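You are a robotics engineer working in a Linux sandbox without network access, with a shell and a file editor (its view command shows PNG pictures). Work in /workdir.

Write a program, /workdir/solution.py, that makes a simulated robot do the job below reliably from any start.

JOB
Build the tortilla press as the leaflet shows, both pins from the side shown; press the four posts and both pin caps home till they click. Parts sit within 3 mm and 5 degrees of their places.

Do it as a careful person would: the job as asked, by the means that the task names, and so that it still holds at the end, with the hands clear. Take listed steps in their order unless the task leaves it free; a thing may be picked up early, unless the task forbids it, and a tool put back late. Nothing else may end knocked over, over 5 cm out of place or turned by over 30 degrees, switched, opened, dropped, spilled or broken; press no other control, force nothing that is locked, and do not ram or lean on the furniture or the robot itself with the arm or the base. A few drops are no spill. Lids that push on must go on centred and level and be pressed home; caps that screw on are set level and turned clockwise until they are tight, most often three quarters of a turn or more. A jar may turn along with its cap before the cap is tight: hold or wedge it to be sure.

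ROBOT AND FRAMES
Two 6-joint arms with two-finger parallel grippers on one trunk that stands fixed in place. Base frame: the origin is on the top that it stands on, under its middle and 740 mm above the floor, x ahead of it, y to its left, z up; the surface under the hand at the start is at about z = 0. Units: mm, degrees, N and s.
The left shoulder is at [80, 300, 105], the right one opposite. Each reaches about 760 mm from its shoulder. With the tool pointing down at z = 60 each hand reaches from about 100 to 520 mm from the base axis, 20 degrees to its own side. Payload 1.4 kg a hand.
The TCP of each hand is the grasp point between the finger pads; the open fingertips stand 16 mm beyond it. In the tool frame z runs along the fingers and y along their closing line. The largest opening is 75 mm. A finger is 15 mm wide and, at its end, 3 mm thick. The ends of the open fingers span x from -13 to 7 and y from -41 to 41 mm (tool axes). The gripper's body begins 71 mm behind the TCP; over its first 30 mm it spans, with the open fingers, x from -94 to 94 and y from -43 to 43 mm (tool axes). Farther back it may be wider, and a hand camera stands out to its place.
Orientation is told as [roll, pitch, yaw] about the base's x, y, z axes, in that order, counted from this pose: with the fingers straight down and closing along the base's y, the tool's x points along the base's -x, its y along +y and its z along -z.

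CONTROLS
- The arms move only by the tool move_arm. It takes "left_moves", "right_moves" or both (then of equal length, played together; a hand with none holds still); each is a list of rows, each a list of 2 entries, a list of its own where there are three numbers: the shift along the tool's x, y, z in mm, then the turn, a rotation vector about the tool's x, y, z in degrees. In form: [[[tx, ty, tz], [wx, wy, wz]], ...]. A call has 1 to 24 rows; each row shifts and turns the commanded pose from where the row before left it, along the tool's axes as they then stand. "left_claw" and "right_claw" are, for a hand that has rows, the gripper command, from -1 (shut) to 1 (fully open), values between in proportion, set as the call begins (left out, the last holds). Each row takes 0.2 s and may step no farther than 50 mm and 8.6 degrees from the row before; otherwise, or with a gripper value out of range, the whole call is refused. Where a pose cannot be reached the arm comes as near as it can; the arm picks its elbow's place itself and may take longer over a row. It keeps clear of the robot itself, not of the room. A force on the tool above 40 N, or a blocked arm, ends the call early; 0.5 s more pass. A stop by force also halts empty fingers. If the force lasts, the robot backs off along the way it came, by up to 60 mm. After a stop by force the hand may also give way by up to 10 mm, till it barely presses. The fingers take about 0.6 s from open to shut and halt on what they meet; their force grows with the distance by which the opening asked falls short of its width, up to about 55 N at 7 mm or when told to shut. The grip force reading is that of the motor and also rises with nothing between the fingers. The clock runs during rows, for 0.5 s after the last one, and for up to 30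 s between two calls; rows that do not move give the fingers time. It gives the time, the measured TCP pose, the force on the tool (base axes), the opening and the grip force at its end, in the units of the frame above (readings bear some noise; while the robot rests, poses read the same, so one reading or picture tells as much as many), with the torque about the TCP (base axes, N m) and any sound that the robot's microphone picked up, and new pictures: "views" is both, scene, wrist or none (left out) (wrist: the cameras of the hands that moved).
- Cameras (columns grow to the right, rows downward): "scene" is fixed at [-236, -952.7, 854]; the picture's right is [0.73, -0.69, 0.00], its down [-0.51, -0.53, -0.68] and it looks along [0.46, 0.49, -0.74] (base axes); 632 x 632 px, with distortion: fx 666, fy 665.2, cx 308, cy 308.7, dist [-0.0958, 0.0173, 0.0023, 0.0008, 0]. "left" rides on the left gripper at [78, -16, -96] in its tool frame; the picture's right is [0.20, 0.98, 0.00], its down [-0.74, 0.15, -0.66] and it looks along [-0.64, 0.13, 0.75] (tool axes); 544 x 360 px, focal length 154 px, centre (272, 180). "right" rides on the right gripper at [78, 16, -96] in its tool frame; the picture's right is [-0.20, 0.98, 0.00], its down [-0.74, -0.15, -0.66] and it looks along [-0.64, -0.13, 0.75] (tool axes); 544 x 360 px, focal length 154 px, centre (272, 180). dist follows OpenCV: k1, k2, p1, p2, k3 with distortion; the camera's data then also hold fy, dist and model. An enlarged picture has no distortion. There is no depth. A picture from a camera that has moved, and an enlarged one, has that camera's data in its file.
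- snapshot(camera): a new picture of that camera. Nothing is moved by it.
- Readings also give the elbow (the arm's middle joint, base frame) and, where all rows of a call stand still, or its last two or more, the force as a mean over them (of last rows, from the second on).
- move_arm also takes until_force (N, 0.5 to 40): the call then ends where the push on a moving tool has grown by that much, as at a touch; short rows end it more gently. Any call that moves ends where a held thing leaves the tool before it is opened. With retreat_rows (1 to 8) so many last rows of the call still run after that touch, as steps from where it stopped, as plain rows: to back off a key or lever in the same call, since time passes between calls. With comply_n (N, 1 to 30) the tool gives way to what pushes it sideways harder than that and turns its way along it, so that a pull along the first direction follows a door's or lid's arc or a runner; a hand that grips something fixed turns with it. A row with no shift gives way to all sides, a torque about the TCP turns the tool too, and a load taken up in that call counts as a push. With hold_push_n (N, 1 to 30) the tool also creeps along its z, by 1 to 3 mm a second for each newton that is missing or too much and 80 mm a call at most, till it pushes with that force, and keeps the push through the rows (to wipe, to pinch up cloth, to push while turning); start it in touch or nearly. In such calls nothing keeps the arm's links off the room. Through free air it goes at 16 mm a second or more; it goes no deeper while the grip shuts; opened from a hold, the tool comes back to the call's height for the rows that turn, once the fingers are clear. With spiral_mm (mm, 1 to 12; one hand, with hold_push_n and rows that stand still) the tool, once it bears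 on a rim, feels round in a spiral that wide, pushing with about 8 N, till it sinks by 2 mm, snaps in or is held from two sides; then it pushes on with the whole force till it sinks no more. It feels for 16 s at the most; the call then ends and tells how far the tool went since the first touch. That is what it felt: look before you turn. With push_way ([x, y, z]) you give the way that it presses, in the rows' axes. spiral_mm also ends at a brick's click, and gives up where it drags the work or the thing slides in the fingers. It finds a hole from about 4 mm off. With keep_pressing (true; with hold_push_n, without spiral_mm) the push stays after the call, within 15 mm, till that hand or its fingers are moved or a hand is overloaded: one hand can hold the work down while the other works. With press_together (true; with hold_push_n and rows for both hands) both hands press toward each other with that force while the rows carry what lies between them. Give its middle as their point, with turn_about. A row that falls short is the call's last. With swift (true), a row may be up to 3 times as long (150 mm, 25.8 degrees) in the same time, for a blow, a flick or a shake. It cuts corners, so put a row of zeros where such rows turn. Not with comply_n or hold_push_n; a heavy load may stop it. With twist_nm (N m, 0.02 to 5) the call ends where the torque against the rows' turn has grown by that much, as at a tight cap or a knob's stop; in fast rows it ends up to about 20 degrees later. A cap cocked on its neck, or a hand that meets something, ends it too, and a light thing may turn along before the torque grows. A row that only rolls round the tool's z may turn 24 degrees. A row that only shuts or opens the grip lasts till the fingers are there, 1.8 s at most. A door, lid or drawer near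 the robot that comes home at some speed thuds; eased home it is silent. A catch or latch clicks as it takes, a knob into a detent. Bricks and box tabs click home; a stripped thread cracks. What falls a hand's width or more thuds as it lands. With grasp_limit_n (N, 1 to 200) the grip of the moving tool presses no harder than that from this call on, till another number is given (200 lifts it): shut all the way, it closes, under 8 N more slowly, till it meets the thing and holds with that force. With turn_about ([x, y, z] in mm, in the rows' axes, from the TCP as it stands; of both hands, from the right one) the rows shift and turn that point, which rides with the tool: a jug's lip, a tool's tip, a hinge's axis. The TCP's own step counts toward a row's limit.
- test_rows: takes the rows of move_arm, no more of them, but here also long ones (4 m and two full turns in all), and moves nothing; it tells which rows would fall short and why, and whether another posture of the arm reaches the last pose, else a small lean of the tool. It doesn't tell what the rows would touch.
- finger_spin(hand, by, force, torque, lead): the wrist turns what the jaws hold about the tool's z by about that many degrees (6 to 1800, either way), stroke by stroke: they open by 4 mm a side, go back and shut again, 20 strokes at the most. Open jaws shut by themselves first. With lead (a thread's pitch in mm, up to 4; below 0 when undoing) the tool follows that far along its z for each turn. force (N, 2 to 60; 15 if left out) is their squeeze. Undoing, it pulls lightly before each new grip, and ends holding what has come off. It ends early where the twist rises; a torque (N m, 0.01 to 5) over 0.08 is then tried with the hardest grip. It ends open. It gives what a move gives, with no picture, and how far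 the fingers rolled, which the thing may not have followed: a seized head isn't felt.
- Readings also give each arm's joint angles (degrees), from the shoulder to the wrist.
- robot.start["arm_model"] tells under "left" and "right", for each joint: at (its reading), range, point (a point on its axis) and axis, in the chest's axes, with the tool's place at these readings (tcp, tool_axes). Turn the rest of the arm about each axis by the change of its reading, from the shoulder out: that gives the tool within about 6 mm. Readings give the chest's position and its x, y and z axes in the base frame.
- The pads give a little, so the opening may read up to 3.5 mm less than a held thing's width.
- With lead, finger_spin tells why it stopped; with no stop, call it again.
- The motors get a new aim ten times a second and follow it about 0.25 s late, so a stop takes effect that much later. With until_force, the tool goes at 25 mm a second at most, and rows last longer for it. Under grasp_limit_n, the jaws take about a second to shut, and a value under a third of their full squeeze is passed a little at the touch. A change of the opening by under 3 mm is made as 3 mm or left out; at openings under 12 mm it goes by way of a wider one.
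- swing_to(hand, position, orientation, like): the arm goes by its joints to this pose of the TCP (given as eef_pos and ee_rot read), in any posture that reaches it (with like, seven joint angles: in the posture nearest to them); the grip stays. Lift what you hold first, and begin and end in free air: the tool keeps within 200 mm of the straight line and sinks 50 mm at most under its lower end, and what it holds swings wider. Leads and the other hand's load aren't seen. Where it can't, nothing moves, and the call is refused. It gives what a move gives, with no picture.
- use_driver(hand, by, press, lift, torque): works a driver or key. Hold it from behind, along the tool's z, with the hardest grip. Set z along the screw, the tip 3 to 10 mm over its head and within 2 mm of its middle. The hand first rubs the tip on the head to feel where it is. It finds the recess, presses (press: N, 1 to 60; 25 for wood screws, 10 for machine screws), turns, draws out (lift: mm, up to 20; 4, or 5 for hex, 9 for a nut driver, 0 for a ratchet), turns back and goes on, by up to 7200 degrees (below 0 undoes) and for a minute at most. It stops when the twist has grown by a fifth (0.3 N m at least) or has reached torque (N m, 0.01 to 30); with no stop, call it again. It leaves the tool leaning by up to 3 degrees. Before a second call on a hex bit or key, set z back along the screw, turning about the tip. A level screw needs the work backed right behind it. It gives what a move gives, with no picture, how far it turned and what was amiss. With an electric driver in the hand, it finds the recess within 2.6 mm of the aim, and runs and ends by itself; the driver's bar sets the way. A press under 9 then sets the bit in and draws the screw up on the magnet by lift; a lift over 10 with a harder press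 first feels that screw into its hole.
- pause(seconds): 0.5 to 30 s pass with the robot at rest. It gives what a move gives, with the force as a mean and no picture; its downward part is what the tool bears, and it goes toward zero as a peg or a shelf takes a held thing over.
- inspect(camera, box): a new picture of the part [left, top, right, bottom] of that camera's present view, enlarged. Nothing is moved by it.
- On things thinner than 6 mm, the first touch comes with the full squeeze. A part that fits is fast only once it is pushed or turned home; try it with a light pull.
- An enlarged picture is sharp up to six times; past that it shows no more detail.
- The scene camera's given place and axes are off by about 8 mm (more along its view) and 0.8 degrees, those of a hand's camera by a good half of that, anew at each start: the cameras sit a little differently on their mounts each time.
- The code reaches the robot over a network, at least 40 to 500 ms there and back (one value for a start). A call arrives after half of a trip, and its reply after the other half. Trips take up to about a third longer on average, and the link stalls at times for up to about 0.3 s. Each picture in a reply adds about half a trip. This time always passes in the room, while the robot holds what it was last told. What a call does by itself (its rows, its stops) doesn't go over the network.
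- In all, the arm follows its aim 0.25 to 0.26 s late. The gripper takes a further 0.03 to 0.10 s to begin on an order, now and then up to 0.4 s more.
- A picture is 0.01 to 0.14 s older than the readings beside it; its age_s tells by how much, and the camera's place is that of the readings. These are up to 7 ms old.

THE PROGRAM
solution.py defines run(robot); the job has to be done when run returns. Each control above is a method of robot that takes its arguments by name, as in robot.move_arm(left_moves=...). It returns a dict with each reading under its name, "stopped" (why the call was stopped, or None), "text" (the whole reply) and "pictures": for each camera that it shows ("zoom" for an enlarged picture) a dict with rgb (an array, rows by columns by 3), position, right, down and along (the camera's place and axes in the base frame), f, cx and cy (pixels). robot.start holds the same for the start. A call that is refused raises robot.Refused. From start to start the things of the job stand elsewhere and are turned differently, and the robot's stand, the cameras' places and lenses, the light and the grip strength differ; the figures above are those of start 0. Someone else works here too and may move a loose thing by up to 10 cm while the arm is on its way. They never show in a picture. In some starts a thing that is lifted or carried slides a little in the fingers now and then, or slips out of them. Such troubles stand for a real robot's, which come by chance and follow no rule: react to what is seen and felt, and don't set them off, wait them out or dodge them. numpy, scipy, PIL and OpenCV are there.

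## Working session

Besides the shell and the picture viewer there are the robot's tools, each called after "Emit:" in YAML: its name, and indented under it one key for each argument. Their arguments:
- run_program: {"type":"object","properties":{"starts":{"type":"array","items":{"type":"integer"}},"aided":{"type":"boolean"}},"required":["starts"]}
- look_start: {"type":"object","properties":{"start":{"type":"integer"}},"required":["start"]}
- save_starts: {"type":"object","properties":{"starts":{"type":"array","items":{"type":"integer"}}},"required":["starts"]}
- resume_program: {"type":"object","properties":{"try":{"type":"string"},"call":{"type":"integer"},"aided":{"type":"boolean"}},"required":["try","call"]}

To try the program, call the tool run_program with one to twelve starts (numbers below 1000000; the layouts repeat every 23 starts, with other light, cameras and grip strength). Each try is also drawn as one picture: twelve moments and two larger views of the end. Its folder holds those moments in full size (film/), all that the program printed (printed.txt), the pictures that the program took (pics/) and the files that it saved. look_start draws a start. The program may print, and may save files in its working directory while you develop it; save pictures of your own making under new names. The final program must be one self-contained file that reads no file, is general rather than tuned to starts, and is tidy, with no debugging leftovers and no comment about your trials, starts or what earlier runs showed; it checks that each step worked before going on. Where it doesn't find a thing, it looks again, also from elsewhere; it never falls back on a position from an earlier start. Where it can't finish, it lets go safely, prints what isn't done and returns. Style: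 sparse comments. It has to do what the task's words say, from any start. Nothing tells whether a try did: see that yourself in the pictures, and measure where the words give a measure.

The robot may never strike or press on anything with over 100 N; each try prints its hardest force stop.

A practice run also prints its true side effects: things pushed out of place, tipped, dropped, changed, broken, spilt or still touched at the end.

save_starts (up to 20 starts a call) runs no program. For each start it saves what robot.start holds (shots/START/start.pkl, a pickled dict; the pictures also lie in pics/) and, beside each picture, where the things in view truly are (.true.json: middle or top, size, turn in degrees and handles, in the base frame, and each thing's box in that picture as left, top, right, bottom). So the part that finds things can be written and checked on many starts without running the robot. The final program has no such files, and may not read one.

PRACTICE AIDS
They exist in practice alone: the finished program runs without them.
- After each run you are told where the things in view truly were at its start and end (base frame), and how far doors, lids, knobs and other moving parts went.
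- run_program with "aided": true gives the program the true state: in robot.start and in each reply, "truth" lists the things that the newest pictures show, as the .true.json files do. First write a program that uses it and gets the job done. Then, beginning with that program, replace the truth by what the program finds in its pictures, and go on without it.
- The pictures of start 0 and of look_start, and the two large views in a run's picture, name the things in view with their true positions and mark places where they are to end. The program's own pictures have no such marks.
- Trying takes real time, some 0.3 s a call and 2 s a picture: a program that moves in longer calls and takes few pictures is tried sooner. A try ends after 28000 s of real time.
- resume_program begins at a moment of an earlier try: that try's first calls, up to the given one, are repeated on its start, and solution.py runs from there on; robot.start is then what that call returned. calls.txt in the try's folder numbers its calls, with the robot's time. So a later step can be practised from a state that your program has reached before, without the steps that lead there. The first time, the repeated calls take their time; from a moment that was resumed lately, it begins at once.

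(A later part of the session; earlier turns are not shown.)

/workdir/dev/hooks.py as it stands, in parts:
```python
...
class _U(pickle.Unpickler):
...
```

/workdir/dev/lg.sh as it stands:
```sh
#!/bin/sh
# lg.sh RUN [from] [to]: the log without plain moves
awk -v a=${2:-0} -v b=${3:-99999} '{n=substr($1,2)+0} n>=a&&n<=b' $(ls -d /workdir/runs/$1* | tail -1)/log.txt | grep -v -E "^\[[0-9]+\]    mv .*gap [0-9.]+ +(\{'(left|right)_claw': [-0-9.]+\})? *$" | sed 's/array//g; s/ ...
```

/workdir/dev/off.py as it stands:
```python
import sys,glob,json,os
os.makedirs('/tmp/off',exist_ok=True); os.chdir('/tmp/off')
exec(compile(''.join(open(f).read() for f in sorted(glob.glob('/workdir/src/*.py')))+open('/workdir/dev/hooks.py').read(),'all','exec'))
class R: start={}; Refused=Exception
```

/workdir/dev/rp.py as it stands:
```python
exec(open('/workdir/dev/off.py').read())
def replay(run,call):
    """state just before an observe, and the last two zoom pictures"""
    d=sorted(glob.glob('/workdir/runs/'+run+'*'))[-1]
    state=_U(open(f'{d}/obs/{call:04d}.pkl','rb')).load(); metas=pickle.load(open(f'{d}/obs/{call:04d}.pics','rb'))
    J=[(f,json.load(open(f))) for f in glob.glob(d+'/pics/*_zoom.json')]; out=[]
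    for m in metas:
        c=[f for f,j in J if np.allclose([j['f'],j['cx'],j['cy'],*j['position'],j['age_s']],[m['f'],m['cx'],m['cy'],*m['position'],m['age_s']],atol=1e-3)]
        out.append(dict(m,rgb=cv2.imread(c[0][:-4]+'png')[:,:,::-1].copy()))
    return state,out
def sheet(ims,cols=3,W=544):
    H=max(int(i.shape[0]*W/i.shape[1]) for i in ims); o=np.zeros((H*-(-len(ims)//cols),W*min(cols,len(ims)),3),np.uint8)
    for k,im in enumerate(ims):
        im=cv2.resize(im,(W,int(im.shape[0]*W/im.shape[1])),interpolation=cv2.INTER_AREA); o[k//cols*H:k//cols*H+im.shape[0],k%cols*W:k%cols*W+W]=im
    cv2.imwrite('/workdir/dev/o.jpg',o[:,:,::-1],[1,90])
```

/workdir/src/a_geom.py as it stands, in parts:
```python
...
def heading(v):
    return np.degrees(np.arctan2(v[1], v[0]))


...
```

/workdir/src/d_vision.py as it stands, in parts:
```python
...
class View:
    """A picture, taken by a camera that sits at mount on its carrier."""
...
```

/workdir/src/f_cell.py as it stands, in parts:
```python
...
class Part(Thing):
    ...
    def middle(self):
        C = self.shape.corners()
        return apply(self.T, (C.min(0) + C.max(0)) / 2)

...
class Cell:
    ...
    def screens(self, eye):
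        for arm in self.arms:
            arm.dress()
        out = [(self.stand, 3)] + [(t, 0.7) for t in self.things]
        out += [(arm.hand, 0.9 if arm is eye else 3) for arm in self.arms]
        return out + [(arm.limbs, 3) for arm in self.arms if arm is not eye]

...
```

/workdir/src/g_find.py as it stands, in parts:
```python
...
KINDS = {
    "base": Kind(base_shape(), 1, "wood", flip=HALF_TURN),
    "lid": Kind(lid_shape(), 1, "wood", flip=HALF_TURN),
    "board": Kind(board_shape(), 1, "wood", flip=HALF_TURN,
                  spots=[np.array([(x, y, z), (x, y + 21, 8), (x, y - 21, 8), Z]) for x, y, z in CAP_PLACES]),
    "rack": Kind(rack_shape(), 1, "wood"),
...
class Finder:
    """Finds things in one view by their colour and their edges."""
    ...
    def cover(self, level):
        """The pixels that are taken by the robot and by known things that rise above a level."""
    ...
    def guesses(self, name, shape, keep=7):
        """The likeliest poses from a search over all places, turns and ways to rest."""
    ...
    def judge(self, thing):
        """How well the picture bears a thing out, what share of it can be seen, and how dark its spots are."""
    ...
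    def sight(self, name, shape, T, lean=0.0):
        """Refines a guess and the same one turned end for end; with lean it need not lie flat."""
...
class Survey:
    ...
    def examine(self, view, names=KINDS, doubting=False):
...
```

View /workdir/dev/o.jpg

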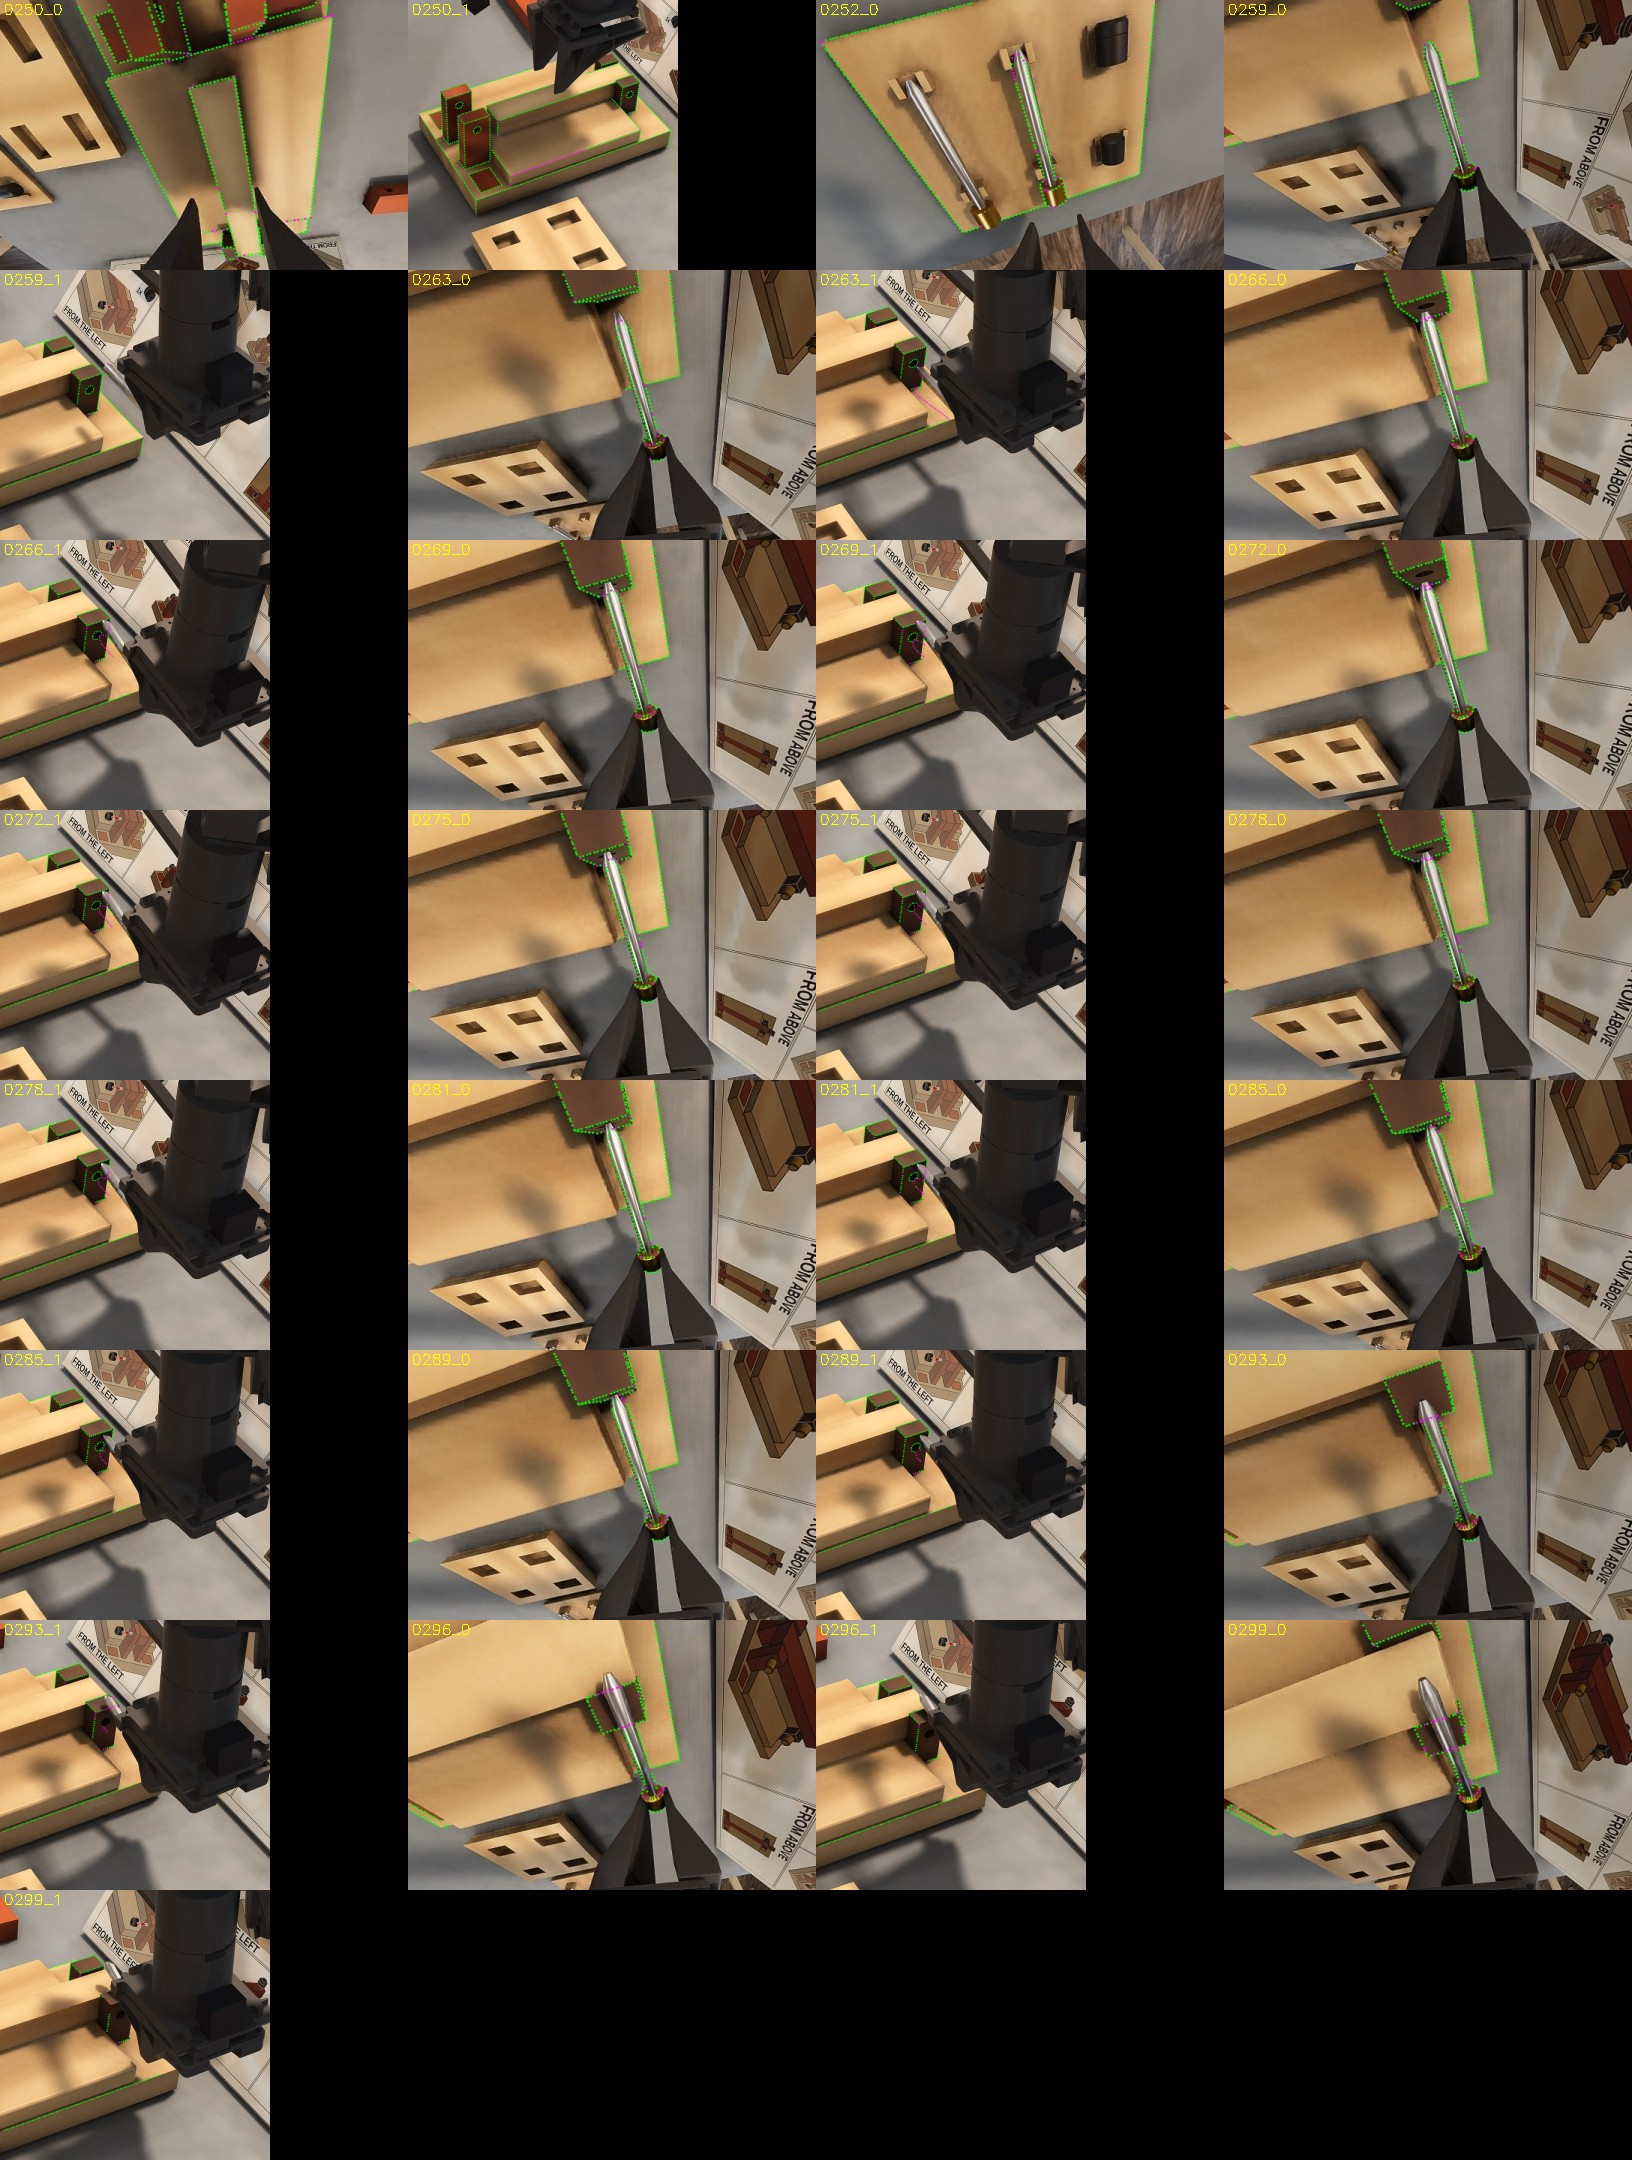

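```bash
cd /workdir
cp -r src /tmp/src_bak3; sh dev/lg.sh 026_start24 0 60 200 | head -60; cat dev/f4.py dev/f4.sh; python3 -c "
import cv2
im=cv2.imread('runs/026_start24/obs/o0014_s.jpg'); print(im.shape)
cv2.imwrite('dev/o.jpg',cv2.resize(im,None,fx=.7,fy=.7,interpolation=cv2.INTER_AREA))"
```

```text
[3] fingers left True [ -4.17 -0.37 -10.59 -0.28 0.1 0.07]
[7] fingers right True [-0.96 -5.57 -5.02 -0.15 0. 0.02]
[14] sight base 0.96 0.91 1 [359. -27. 10.]
[14] sight lid 0.94 0.48 1 [250. 163. 18.]
[14] sight board 0.80 1.00 1 [ 271. -205. 5.]
[14] sight lever 0.97 0.56 0 [368. 294. 23.]
[14] sight lever 0.97 0.56 0 [367. 294. 24.]
[14] sight tall post 1.03 1.00 1 [ 423. -375. 8.]
[14] sight tall post 0.95 0.56 0 [738. 299. 42.]
[14] sight tall post 0.86 0.78 0 [766. 294. 15.]
[14] sight tall post 0.64 0.56 0 [711. 303. 42.]
[14] sight jar 0.89 1.00 1 [232. 393. 35.]
[14] sight jar 0.76 1.00 1 [332. 394. 43.]
[14] sight short post 1.04 1.00 1 [172. -68. 8.]
[14] sight short post 1.04 1.00 1 [ 454. -227. 8.]
[14] sight pin 0.73 1.00 1 [ 228. -389. 6.]
[14] sight cap 0.66 0.70 0 [173. 470. 9.]
[14] examined (1217, 1667) 53s [('base', 360, -28), ('board', 261, -200), ('tall post', 423, -375), ('jar', 232, 393), ('jar', 332, 394), ('short post', 172, -68), ('short post', 454, -227), ('pin', 2
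[15] survey ['lid', 'rack', 'crate', 'leaflet', 'lever', 'tall post', 'pin', 'cap', 'cap'] [360. -28. 13.] left
[16] obs l ['0.99 base'] base: [-7.3 -9.2 8.7 -1.8 -1.3 1.5]
[18] sight lid 0.97 0.49 0 [239. 161. 18.]
[18] sight lid 0.97 0.50 0 [239. 161. 18.]
[18] sight crate 0.73 0.35 1 [310. 157. 20.]
[18] sight crate 0.72 0.36 1 [311. 157. 20.]
[18] sight tall post 0.64 0.47 0 [696. 129. 8.]
[18] sight pin 0.56 0.48 1 [579. -85. 7.]
[18] sight cap 0.73 0.95 0 [627. 45. 9.]
[18] sight cap 0.70 0.94 0 [626. 42. 9.]
[18] sight cap 0.69 1.00 0 [627. 45. 9.]
[18] examined (521, 544) 6s []
[19] sight leaflet 0.90 0.22 1 [599. -62. 133.]
[19] sight leaflet 0.88 0.15 1 [ 745. -170. 132.]
[19] sight leaflet 0.87 0.32 1 [731. -23. 133.]
[19] examined (360, 544) 1s []
[21] survey ['lid', 'rack', 'crate', 'leaflet', 'lever', 'tall post', 'pin', 'cap', 'cap'] [358. -28. 13.] right
[22] obs r ['0.98 base'] base: [-17.1 -1.2 -1.5 0.4 3.2 -3.6]
[24] sight leaflet 0.79 0.49 1 [245. 105. 130.]
[24] sight lever 0.68 0.21 0 [659. -95. 24.]
[24] sight cap 0.66 0.54 0 [ 224. -107. 9.]
[24] examined (536, 544) 5s []
[25] sight leaflet 0.74 0.54 1 [ 606. -171. 132.]
[25] examined (360, 544) 1s [('leaflet', 606, -171)]
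[27] survey ['lid', 'rack', 'crate', 'lever', 'tall post', 'pin', 'cap', 'cap'] [368. 294. 23.] left
[29] sight lid 0.97 0.19 0 [267. 171. 17.]
[29] sight lid 0.67 0.48 0 [451. 595. 22.]
[29] sight crate 0.63 0.32 1 [426. 577. 20.]
[29] sight lever 1.04 1.00 1 [354. 306. 21.]
[29] sight pin 0.60 0.41 1 [335. 500. 7.]
[29] sight pin 0.58 0.44 1 [301. 500. 7.]
[29] sight cap 0.64 0.59 0 [ 91. 388. 9.]
[29] examined (481, 544) 6s [('lever', 354, 306)]
[31] survey ['lid', 'rack', 'crate', 'tall post', 'pin', 'cap', 'cap'] [239. 161. 18.] right
[32] obs r ['0.96 base'] base: [ 4.1 1.9 1.6 0.4 0.1 -0.2]
[34] sight lid 0.96 0.98 1 [240. 162. 20.]
[34] sight rack 0.69 0.42 1 [738. 223. 10.]
[34] sight pin 0.61 0.26 1 [489. -11. 34.]
[34] sight cap 0.76 0.48 0 [716. 229. 9.]
[34] examined (476, 544) 4s [('lid', 240, 162)]
[36] survey ['rack', 'crate', 'tall post', 'pin', 'cap', 'cap'] [738. 299. 42.] left
[38] sight pin 0.68 0.20 1 [495. 528. 7.]
src=open('/workdir/dev/f1.py').read(); exec(src[:src.index('if __name__')])
np.seterr(all='ignore')
L=[]
def log(*a): L.append(a)
for tag,cell,eye,p in all_views([int(a) for a in sys.argv[2:]],sys.argv[1]):
    if eye: calibrate(cell,cell.view(eye,p))
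    true,cell.things=cell.things,[]; L.clear()
    t0=time.time(); S=Survey(cell); S.unseen=np.ones(len(S.grid)); v=cell.view(eye,p); S.examine(v)
    off=np.median([t.middle()-min(true,key=lambda u:np.linalg.norm(u.middle()-t.middle())+99*(u.name!=t.name)).middle() for t in cell.things] or [0*Z],0)
    for t in true: t.T=shift(*off)@t.T
    E=[(t.name,*err(t,true)) for t in cell.things]
    v.screens=[(a,m) for a,m in v.screens if a not in cell.things]
    miss=[(t.name,round(len(v.samples(t)[0])/max(1,len(v.samples(t,4,True)[0])),1)) for t in true if not any(u.name==t.name and np.linalg.norm(u.middle()-t.middle())<25 for u in cell.things)]
    print(tag,f'{time.time()-t0:.0f}s off',off.round()[:2],'n',len(E),'BAD',[(n,round(a),round(b)) for n,a,b in E if a>9 or b>6],'MISS',[m for m in miss if m[1]>.5],'hints',len(S.hints),flush=True)
    pickle.dump(L,open(f'/tmp/off/L{tag}.pkl','wb'))
cd /workdir; (python3 dev/f4.py none 0 1 2 3 4 5 6 7 8 9 10 11 12 13 14 > /tmp/a.txt 2>&1 & python3 dev/f4.py '022*' 15 16 17 18 19 20 21 22 > /tmp/b.txt 2>&1; wait); cat /tmp/a.txt /tmp/b.txt | sed "s/'//g; s/BAD \[\] //; s/MISS \[\] //; s/, / /g"
(1217, 1667, 3)
```

View /workdir/dev/o.jpg

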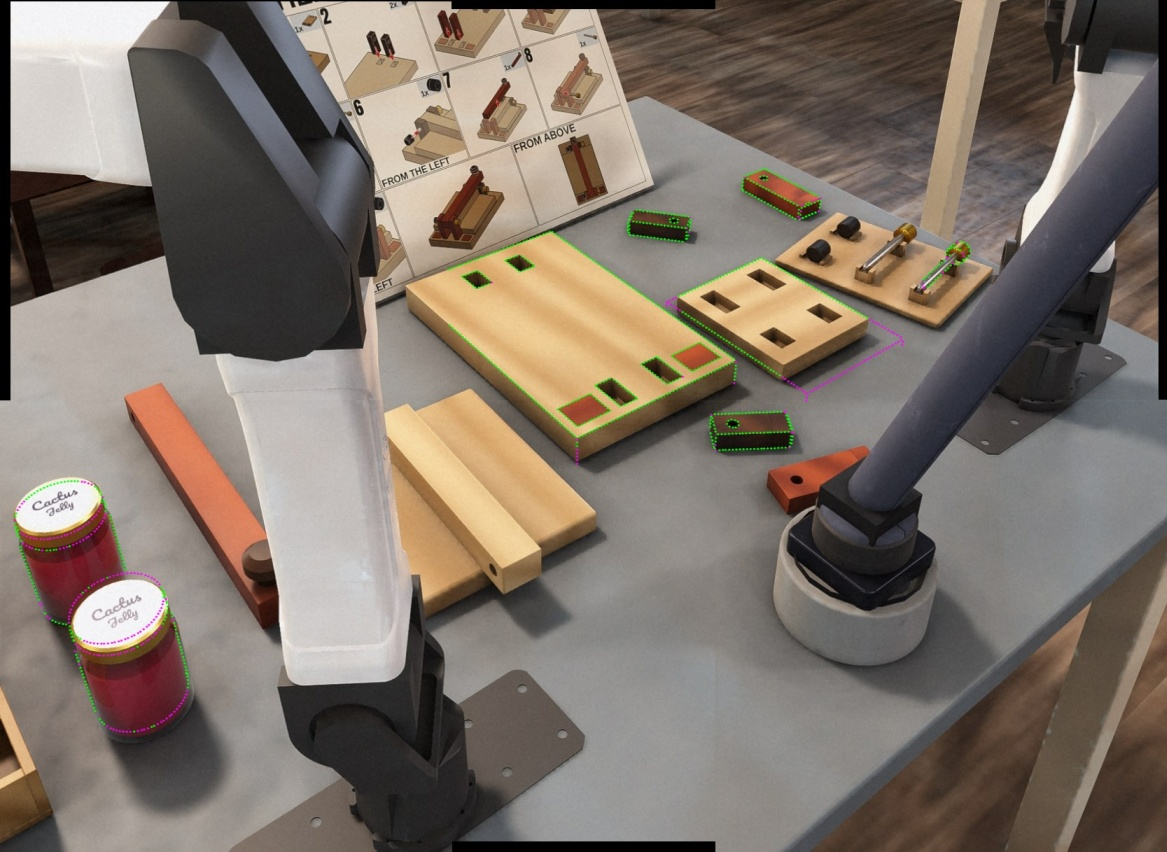

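```bash
cd /workdir; cat > dev/rv.py <<'E'
exec(open('/workdir/dev/rp.py').read())
def survey_view(run,call):
    d=sorted(glob.glob('/workdir/runs/'+run+'*'))[-1]
    S,carrier,mount,p=_U(open(f'{d}/obs/v{call:04d}.pkl','rb')).load()
    p['rgb']=cv2.imread(f'{d}/obs/v{call:04d}.png')[:,:,::-1].copy()
    eye=next((a for a in S.cell.arms if a.hand is carrier),None)
    return S,View(p,carrier,mount,S.cell.screens(eye))
E
cat > dev/r24.py <<'E'
exec(open('/workdir/dev/rv.py').read())
S,v=survey_view('026_start24',14)
log=lambda *a: print(*a)
S.examine(v,['base'])
f=Finder(S.cell,v)
for name in ('board','rack','leaflet','lid'):
  for T in f.guesses(name,KINDS[name].shape):
    s=f.sight(name,KINDS[name].shape,T)
    print(name,T[:3,3].round(),round(heading(T[:3,0])),'->','%.2f %.2f %d'%s[:3],s.thing.middle().round(),round(heading(s.thing.T[:3,0])),np.round(f.judge(s.thing),2))
im=v.rgb.copy(); im[f.colours['wood']]=(0,255,0); im[f.cover(0)]//=2
cv2.imwrite('/workdir/dev/o.jpg',cv2.resize(im,None,fx=.6,fy=.6)[:,:,::-1])
E
python3 dev/r24.py; cat dev/f1.py | head -60
```

```text
  sight base 0.96 0.91 1 [359. -27.  10.]
board [ 266. -350.    0.] 11 -> 0.76 0.97 0 [ 268. -352.    7.] -169 [ 0.76  0.97 -1.  ]
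board [ 266. -350.    0.] -169 -> 0.75 0.98 0 [ 267. -350.    8.] -169 [ 0.75  0.98 -1.  ]
board [ 266. -201.    0.] 180 -> 0.70 1.00 1 [ 261. -200.   11.] -1 [0.7  1.   0.78]
board [ 266. -201.    0.] 0 -> 0.70 1.00 1 [ 261. -200.   11.] -1 [0.7  1.   0.78]
board [ 280. -322.    0.] -79 -> 0.50 1.00 0 [ 281. -321.   11.] -79 [0.5 1.  0. ]
board [ 280. -322.    0.] 101 -> 0.53 1.00 1 [ 281. -321.   11.] -78 [0.53 1.   0.  ]
board [ 698. -803.    0.] -79 -> 0.32 1.00 1 [ 698. -799.   10.] -79 [ 0.32  1.   -0.68]
rack [ 270. -194.    0.] 0 -> 0.95 1.00 1 [ 270. -195.    9.] 0 [0.95 1.   0.  ]
rack [ 270. -194.    0.] 180 -> 0.76 1.00 1 [ 270. -195.    9.] 180 [0.76 1.   0.  ]
rack [ 281. -324.    0.] 104 -> 0.48 1.00 1 [ 278. -319.   11.] 101 [0.48 1.   0.  ]
rack [ 281. -324.    0.] -76 -> 0.43 1.00 1 [ 281. -324.    9.] -78 [0.43 1.   0.  ]
rack [ 270. -329.    0.] 14 -> 0.42 1.00 1 [ 270. -324.   10.] 11 [0.42 1.   0.  ]
rack [ 671. -763.    0.] -90 -> 0.41 1.00 1 [ 673. -762.   10.] -93 [0.41 1.   0.  ]
rack [ 270. -329.    0.] -166 -> 0.40 1.00 1 [ 270. -324.   10.] -169 [0.4 1.  0. ]
leaflet [ 225. -193.    0.] 15 -> 0.27 0.78 1 [ 204. -201.  132.] 16 [0.27 0.78 0.  ]
leaflet [203. -12.   0.] -27 -> 0.22 0.53 1 [189.  -5. 132.] -27 [0.22 0.53 0.  ]
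leaflet [ 205. -335.    0.] 12 -> 0.21 0.43 1 [ 185. -339.  133.] 10 [0.21 0.43 0.  ]
leaflet [344. -78.   0.] -18 -> 0.22 0.54 1 [321. -69. 132.] -16 [0.22 0.54 0.  ]
leaflet [ 213. -202.    0.] -27 -> 0.26 0.65 1 [ 197. -192.  132.] -29 [0.26 0.65 0.  ]
leaflet [ 15. -90.   0.] 0 -> 0.46 0.74 1 [ -5. -89. 131.] 0 [0.46 0.74 0.  ]
leaflet [ 625. -190.    0.] 0 -> 0.40 0.31 1 [ 607. -191.  132.] 2 [0.4  0.31 0.  ]
lid [262. 165.   0.] 177 -> 0.92 0.48 1 [248. 164.  20.] 177 [0.92 0.48 0.  ]
lid [ 254. -339.    0.] -169 -> 0.46 0.83 1 [ 240. -343.   21.] -168 [0.46 0.83 0.  ]
lid [ 254. -339.    0.] 5 -> 0.32 0.95 1 [ 271. -340.   20.] 11 [0.32 0.95 0.  ]
lid [ 188. -348.    0.] -79 -> 0.34 0.63 1 [ 189. -357.   21.] -79 [0.34 0.63 0.  ]
lid [ 237. -315.    0.] 104 -> 0.30 0.93 1 [ 237. -300.   21.] 102 [0.3  0.93 0.  ]
lid [ 708. -769.    0.] 91 -> 0.43 0.93 0 [ 714. -758.   21.] 94 [0.43 0.93 0.  ]
lid [ 188. -381.    0.] 109 -> 0.37 0.63 1 [ 188. -365.   21.] 107 [0.37 0.63 0.  ]
exec(open('/workdir/dev/data.py').read())
def err(t,true):
    c=[u for u in true if u.name==t.name]
    if not c: return 999,0
    u=min(c,key=lambda u:np.linalg.norm(u.middle()-t.middle())); k={'pin':1,'cap':1,'tall post':2,'short post':2}.get(t.name,0)
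    if t.name=='leaflet': return abs(apply(inv(u.T)@t.T,(-99,0,0))[0]+99),abs(rotvec(u.T[:3,:3].T@t.T[:3,:3])[2])
    a=np.degrees(np.arccos(np.clip(u.T[:3,k]@t.T[:3,k],-1,1)))
    return np.linalg.norm(u.middle()-t.middle()), {'jar':0,'crate':min(a,180-a),'rack':min(a,180-a)}.get(t.name,a)
if __name__=='__main__':
  for tag,cell,eye,p in all_views([int(a) for a in sys.argv[2:]],sys.argv[1]):
    calibrate(cell,cell.view(eye,p)); true,cell.things=cell.things,[]
    t0=time.time(); f=Finder(cell,cell.view(eye,p),np.array([0,0,3,.6,.6,0])); print('==',tag,f'{time.time()-t0:.1f}')
    for n,k in KINDS.items():
        t0=time.time(); G=f.guesses(n,k.shape); t1=time.time(); S=sorted([f.sight(n,k.shape,T) for T in G],key=lambda s:-s.score)
        print(f'  {n:10s} {t1-t0:.1f}+{time.time()-t1:.1f}',*['|%.2f %.2f %.2f %s'%(s.score,s.seen,s.margin,'OK' if e[0]<12 and e[1]<12 else 'FLIP' if e[0]<30 and e[1]>160 else '--') for s in S[:4] for e in [err(s.thing,true)]])
```

View /workdir/dev/o.jpg

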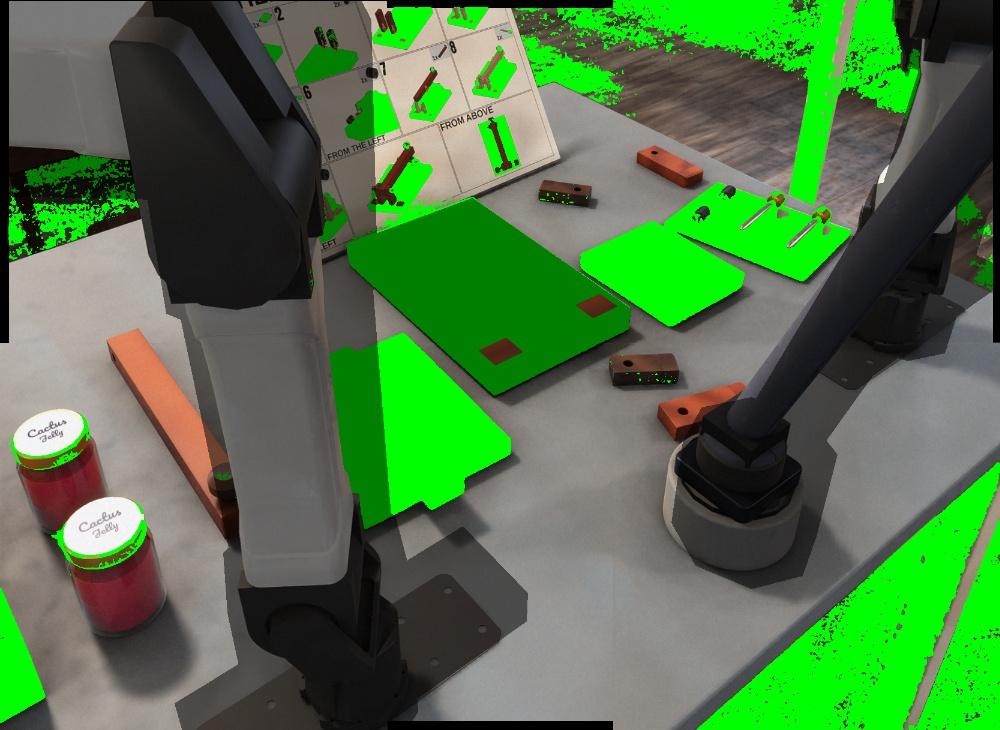

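```bash
cd /workdir; for s in 49 59 61; do echo == $s; sh dev/lg.sh 025_start$s 0 9999 150 | grep -E "\] (pin|cap) |plan (pin|cap)|TROUBLE|snap" | sed -n '/plan pin/,$p' | cut -c1-140; done
```

```text
== 49
[360] plan pin 7.8 0.0s | r w18/29 tilt -20>-22 to [445. 12. 67.]
[372] pin [ 0.5 -96.3 33.4] [ 0.4 -96.3 31.9] [-3.6 -2.4 -1.8] [348.7 77.92]
[376] pin [ 0.7 -82.1 1. ] [ 0.8 -82.1 1.8] [-5.6 -3.1 -1. ] [348.79 78.49]
[379] pin [ -0. -81.5 0.9] [ -0.1 -81.5 1.9] [-5.1 -2.6 -2.2] [349.01 78.94]
[382] pin [ -0.5 -81.3 0.1] [ -0.7 -81.3 0.7] [-3.8 -2.7 -1.8] [349.08 79.03]
[385] pin [ -0.1 -71.3 0.9] [ 0.4 -71.3 -0.3] [-5.5 -5.8 1.2] [348.67 79.34]
[388] pin [ 0.1 -55.1 -1.6] [ 0.9 -55.1 -2.5] [-4.5 -2.7 -1.4] [348.61 79.76]
[391] pin [ 0.4 -36.9 -0.7] [ 0.6 -36.9 -1.4] [-5.8 -4.4 -2.7] [348.55 79.52]
[394] pin [ 0.3 -21.4 -1.2] [ 1.6 -21.4 -1.7] [-4.4 -3.1 -1.6] [348.27 79.53]
[397] pin [ 0.7 -16.3 -0.5] [ -0.1 -16.3 -2.4] [-4.2 -4.1 -1.8] [348.39 79.62]
[399] plan cap 18.0 0.9s | r w18/29 tilt -15>-45 to [265. 218. 18.] | l w18/29 tilt -40>-40 to [450. 126. 66.]
[415] plan cap 9.0 0.0s | l w18/29 tilt -40>-40 to [450. 126. 66.]
[424] plan pin 7.5 0.0s | r w0/0 tilt 21>21 to [444. 16. 69.]
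[427] cap [-0.5 29.8 38.8] [-5.8 -0.1 -1.3] [ 0.6 -0.9 0.1] [349.15 77.86]
[438] cap [-0.5 16.1 -0.3] [ 3.8 1.1 -0.4] [-4.2 -2.5 -0.8] [349.62 78.02]
[446] mv l 4 t 808.9 [445.9, 101.6, 74.0] F [4.2, 18.2, 0.0] gap 17.0 ['heard: snap']
[446] mv r 4 t 808.9 [445.0, 4.2, 68.7] F [-0.2, -21.8, -1.1] gap 0.0 ['heard: snap']
[484] plan pin 7.6 0.0s | r w18/29 tilt -15>-15 to [243. 20. 92.]
[494] pin [ -0.8 -93.6 28.1] [ -1.5 -93.6 28.5] [-2. -1.4 -2.3] [349.03 77.44]
[498] pin [ 0. -82.9 -1.4] [ 0.5 -82.9 -0.3] [-2.1 -3.1 -1.7] [348.87 77.97]
[501] pin [ -0.1 -74.8 -0.2] [ 0.1 -74.8 -2.6] [-2.1 -5.7 -2.3] [348.47 78.76]
[505] pin [ -1.2 -74.8 -0.2] [ -0.3 -74.9 -4.5] [-1.1 -4.2 -1.3] [348.53 79.21]
[509] pin [ -1.3 -74.7 -1. ] [ -0.4 -74.9 -5.7] [-2.3 -4.3 -2.6] [348.76 79.37]
[513] pin [ -0.2 -68.6 -0.2] [ 1.8 -68.7 -2.3] [-2.2 -3.7 -1.6] [349.02 78.87]
[516] pin [ 0.8 -52.8 -0.8] [ 1.3 -52.9 -2.5] [-1.9 -2.9 -2.4] [348.67 78.96]
[519] pin [ 1.2 -40.4 -0.2] [ 1. -40.4 -2. ] [-2. -4.7 -3.1] [348.57 78.94]
[522] pin [ 1.1 -23.2 -0.6] [ 0.9 -23.2 -2.4] [-3.1 -4.8 -3.5] [348.32 79.17]
[525] pin [ 0.1 -21.2 -0.2] [ 0.3 -21.2 -2.3] [-3.3 -6.6 -4.8] [348.06 79.34]
[529] pin [ -0. -16.3 -0.3] [ -0.2 -16.3 -2.9] [-1.4 -5.1 -3.2] [348.22 79.06]
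[531] plan cap 18.2 1.0s | r w18/29 tilt -15>-45 to [263. 217. 18.] | l w18/29 tilt -40>-40 to [246. 133. 90.]
[549] plan cap 9.1 0.0s | l w18/29 tilt -40>-40 to [246. 133. 90.]
[557] plan pin 7.1 0.0s | r w0/0 tilt 10>10 to [243. 26. 94.]
[560] cap [-1.1 30.4 34.5] [-1.8 0.1 -3. ] [-0.1 -1.6 1.5] [349.01 79.01]
[569] cap [-1.6 14.5 0.7] [1.2 0.8 1.2] [-2.9 -2.9 -0.4] [348.81 78.8 ]
[572] cap [ 0.6 15.7 -0.7] [1. 0.1 1.6] [-2.5 -2.3 -1.1] [349.04 78.95]
[580] mv l 4 t 1028.1 [243.3, 114.4, 98.7] F [4.8, 20.7, 1.2] gap 16.8 ['heard: snap']
[580] mv r 4 t 1028.1 [243.3, 10.1, 100.1] F [-3.2, -23.8, -1.1] gap 0.0 ['heard: snap']
== 59
[340] plan pin 7.7 0.0s | r w18/29 tilt -15>-18 to [447. 7. 68.]
[349] pin [ -2.1 -94.6 36.2] [ -3.5 -94.7 32. ] [-5.1 -2.9 -2.4] [348.7 68.59]
[353] pin [ 1.2 -78.8 -1.3] [ 1.9 -79. 3.3] [-4.4 -3. -1.3] [348.66 69.03]
[356] pin [ -0.6 -81.9 0.3] [ -0.3 -81.9 1.4] [-2.7 -1.6 -0.8] [348.67 69.18]
[359] pin [ 0.3 -68.2 0.6] [ 0.8 -68.3 -2. ] [-4.2 -3. -1.7] [348.78 69.34]
[362] pin [ 1.2 -53.1 -1.1] [ 0.3 -53.1 2. ] [-4.1 -3.9 -1.4] [348.55 69.93]
[365] pin [ 0.1 -37.8 1.8] [ 1.2 -37.9 -2.8] [-4.7 -3.9 -1.8] [348.85 69.85]
[368] pin [ 0.5 -24.3 -1.1] [ 1.1 -24.3 -2.1] [-3.5 -4.1 -2.3] [348.34 70.18]
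[371] pin [ 0.9 -18.4 -1.4] [ 0.1 -18.4 -2.3] [-6.1 -5.4 -2.9] [348.31 69.89]
[373] plan cap 17.5 1.0s | r w18/29 tilt 0>-30 to [262. 207. 20.] | l w18/29 tilt -40>-40 to [448. 121. 66.]
[386] plan cap 9.6 0.0s | l w18/29 tilt -40>-40 to [448. 121. 66.]
[394] plan pin 7.4 0.0s | r w0/0 tilt 20>20 to [447. 10. 70.]
[397] cap [ 0.6 31.6 37.1] [-4.2 0.6 -1.8] [ 1.5 -1.2 0.3] [349.27 68.92]
[406] cap [-1. 13.9 -0.3] [-2. 1.3 -0.3] [-3.6 -2. -1.2] [349.33 68.77]
[413] mv l 4 t 681.9 [437.8, 114.3, 70.5] F [-1.6, 17.3, -3.2] gap 17.1 ['heard: snap']
[413] mv r 4 t 681.9 [437.0, 20.7, 80.0] F [2.3, -14.3, -0.1] gap 0.0 ['heard: snap']
[457] plan pin 7.6 0.0s | r w18/29 tilt -10>-10 to [247. 9. 92.]
[467] pin [ -0.4 -94.7 35.2] [ -0.2 -94.7 34.5] [-1.9 -2.3 -1.8] [350.53 68.91]
[471] pin [ 0.4 -81.9 -1.6] [ 0.1 -82. 2.2] [-1.8 -3.3 -0.8] [350.09 69.32]
[474] pin [ 0.4 -79.4 0. ] [ 0. -79.4 0.7] [-2.5 -2.9 -1.7] [350.09 69.2 ]
[477] pin [ -0.6 -75.5 0.1] [ -0.4 -75.5 -1.8] [-1.9 -5.9 -1.6] [349.9 70.4]
[481] pin [ -0.4 -74.1 1.2] [ 1.8 -74.3 -4.9] [-2.7 -4.6 0.9] [349.68 70.31]
[485] pin [ -0.1 -69.9 -0.4] [ 1.7 -69.9 -1.8] [-1.7 -3.2 -1.7] [349.67 70.16]
[488] pin [ 0.2 -53.5 -1.2] [ 0.5 -53.5 -2.8] [2.1 2. 0.5] [349.65 70.02]
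[491] pin [ 0.3 -39.6 -1.1] [ 0.1 -39.9 5.6] [-2.6 -3.2 -1.8] [349.49 69.92]
[494] pin [ 0.4 -24.3 0.9] [ 0.4 -24.3 2.1] [-2.8 -7.3 -0.1] [349.26 70.1 ]
[497] pin [ 0.4 -24.6 1.3] [ 1.5 -24.7 -4.1] [-1.2 -7.1 -0.9] [348.99 70.44]
[501] pin [ 0.3 -17.5 -0.6] [ 1.4 -17.5 -2.5] [-2.7 -3.9 -3. ] [349.11 70.06]
[503] plan cap 17.6 1.0s | r w18/29 tilt 0>-30 to [263. 206. 20.] | l w18/29 tilt -40>-40 to [245. 121. 90.]
[520] plan cap 9.6 0.0s | l w18/29 tilt -40>-40 to [245. 121. 90.]
[528] plan pin 7.1 0.0s | r w0/0 tilt 10>10 to [245. 17. 94.]
[531] cap [-1. 31.6 32.8] [-2.9 0.8 -2.3] [-0.7 -1.1 1.4] [349.4 69.39]
[540] cap [-1.4 14.2 0.8] [-0.6 2.7 1.3] [-1.6 -3. -0.9] [349.28 69.17]
[547] mv l 5 t 868.0 [233.1, 114.9, 94.3] F [-2.4, 18.4, -1.6] gap 17.1 ['heard: snap']
[547] mv r 5 t 868.0 [232.8, 29.6, 101.4] F [2.5, -14.2, 1.6] gap 0.0 ['heard: snap']
== 61
[353] plan pin 11.3 0.0s | r w18/29 tilt 25>20 to [ 454. -179. 68.]
[364] pin [ -0.5 -94.9 38. ] [ -0.2 -94.9 37.2] [ 1.1 -0.8 0.5] [ 352.11 -121.95]
[368] pin [ -0.4 -83.4 -2.7] [ -0.8 -83.4 -3.1] [ 3.6 -0.9 0.6] [ 351.72 -121.32]
[371] pin [ -0.3 -82.5 -0.3] [ -0.3 -82.5 -0.4] [ 4.6 -1. -0.5] [ 351.77 -121.54]
[374] pin [ 0.3 -67.5 -0.1] [ 0.2 -67.5 -0.2] [ 2.6 -2. -0.8] [ 351.95 -120.45]
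[377] pin [ -0.5 -51.1 -3.5] [ -0.8 -51.1 -5.4] [ 3.2 -1.6 -0.4] [ 351.67 -120.46]
[380] pin [ -0.6 -39.2 -3. ] [ -0.7 -39.2 -5.8] [ 4.3 -1.3 -2. ] [ 351.28 -120.26]
[383] pin [ -1.7 -29.3 -4.3] [ -0.2 -29.4 -7.6] [ 4.3 -2. -1.9] [ 351.81 -118.35]
[387] pin [ -1.5 -27.3 -4.1] [ 0. -27.4 -9.1] [-2. -1.5 -7. ] [ 352.47 -117.5 ]
[391] pin [ -0.3 -24.1 -4.2] [ -0.3 -24.3 -9.7] [-1.8 -0.4 -6.2] [ 352.78 -117.61]
[394] pin [ -0.6 -21. -5. ] [ -0. -21. -7.4] [ 5.5 -0.4 -1.8] [ 353.12 -117.53]
[398] pin [ -0.9 -20.6 -2.9] [ 0.5 -20.7 -6.6] [-0.9 -1.7 -6.3] [ 353.18 -117.06]
[402] pin [ -0.8 -19.8 -4.2] [ 0. -20. -10.3] [-3.1 -1.1 -6.5] [ 353.37 -117.39]
[404] plan cap 16.5 0.5s | r w18/29 tilt 0>0 to [264. 17. 22.] | l w18/29 tilt -40>-40 to [450. -60. 66.]
[419] plan cap 9.5 0.1s | l w18/29 tilt -40>-40 to [450. -60. 66.]
[428] plan pin 7.2 0.0s | r w0/0 tilt -14>-14 to [ 454. -165. 70.]
[431] cap [ 0.1 28.1 37.6] [ 2.1 -1.9 0.9] [ 0.2 -0.8 1.1] [ 353.96 -118.13]
[440] cap [ 0.2 15.3 2.8] [-5.5 4.6 -1.2] [-3.3 -1.8 -1.4] [ 354.27 -119.47]
[443] cap [-0.2 16.8 0.3] [-4.2 3.6 -1.4] [-2.4 -1.5 0.1] [ 354.28 -119.61]
[450] mv l 4 t 785.2 [433.9, -87.8, 78.3] F [1.3, 15.7, 0.4] gap 16.8 ['heard: snap']
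[450] mv r 4 t 785.2 [440.0, -169.4, 70.0] F [5.0, -16.0, 1.3] gap 0.0 ['heard: snap']
[502] plan pin 11.4 0.0s | r w18/29 tilt 25>22 to [ 252. -186. 92.]
[515] pin [ -2. -94.8 33.9] [ -0.9 -94.8 33.8] [ 2. -2.2 0.8] [ 354.32 -118.93]
[519] pin [ -0.3 -81.5 0.5] [ -0.2 -81.6 -4. ] [ 1.6 -2. -0.1] [ 354.49 -118.51]
[522] pin [ -0.7 -82.1 -1.7] [ -0.2 -82.1 -2.2] [ 1.6 -1.8 -0.1] [ 354.87 -118.23]
[525] pin [ 0.4 -81.2 -0.3] [ -0.1 -81.2 -0.3] [ 1.4 -2.2 0. ] [ 354.54 -117.84]
[528] pin [ -1.2 -68.5 -3.1] [ -0.3 -68.6 -5.5] [-0.5 -1.2 -1. ] [ 354.67 -116.7 ]
[531] pin [ -0.1 -54.9 -2.9] [ -0.6 -54.9 -6.1] [ 0.1 -1.7 -3.6] [ 354.66 -117.14]
[534] pin [ -0.8 -42.9 -3.6] [ -1. -42.9 -4.9] [-0.6 -0.8 -4. ] [ 353.9 -116.73]
[538] pin [ -1.1 -36.9 -2.6] [ -0.4 -37. -5.5] [ 0.4 -2.2 -5. ] [ 353.56 -117.64]
[541] pin [ 0.5 -32.1 -3.1] [ -1.4 -32.2 -6.2] [ 0.2 -4.1 -3.7] [ 352.61 -114.76]
[545] pin [ -1.4 -26.9 -2.3] [ -0.3 -27. -6.6] [-0.9 -2.7 -5.2] [ 351.74 -114.34]
[549] pin [ -1.7 -24.8 -2.3] [ -0.2 -25. -8.9] [-1.4 -4.4 -3.7] [ 351.65 -114.41]
[552] pin [ -1.4 -19.8 -4.7] [ -0.4 -19.8 -6.1] [ 2.6 -1. -0.3] [ 351.73 -115.36]
[554] plan cap 16.3 0.5s | r w18/29 tilt 0>0 to [268. 22. 22.] | l w18/29 tilt -40>-40 to [246. -67. 90.]
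[568] plan cap 9.3 0.0s | l w18/29 tilt -40>-40 to [246. -67. 90.]
[575] plan pin 7.1 0.0s | r w0/0 tilt 10>10 to [ 248. -170. 94.]
[578] cap [ 2. 29.1 34.5] [-1.5 2.9 -2.8] [ 0.1 -0.8 1.2] [ 350.54 -115.08]
[587] cap [-0.6 16.8 0.3] [-2.4 4.5 -0.7] [-2.2 -1.9 -1.2] [ 350.83 -114.63]
[594] mv l 4 t 1015.2 [227.3, -85.1, 105.3] F [-3.1, 23.1, -2.6] gap 16.8 ['heard: snap']
[594] mv r 4 t 1015.2 [233.1, -169.2, 94.1] F [2.3, -18.9, 0.7] gap 0.0 ['heard: snap']
```

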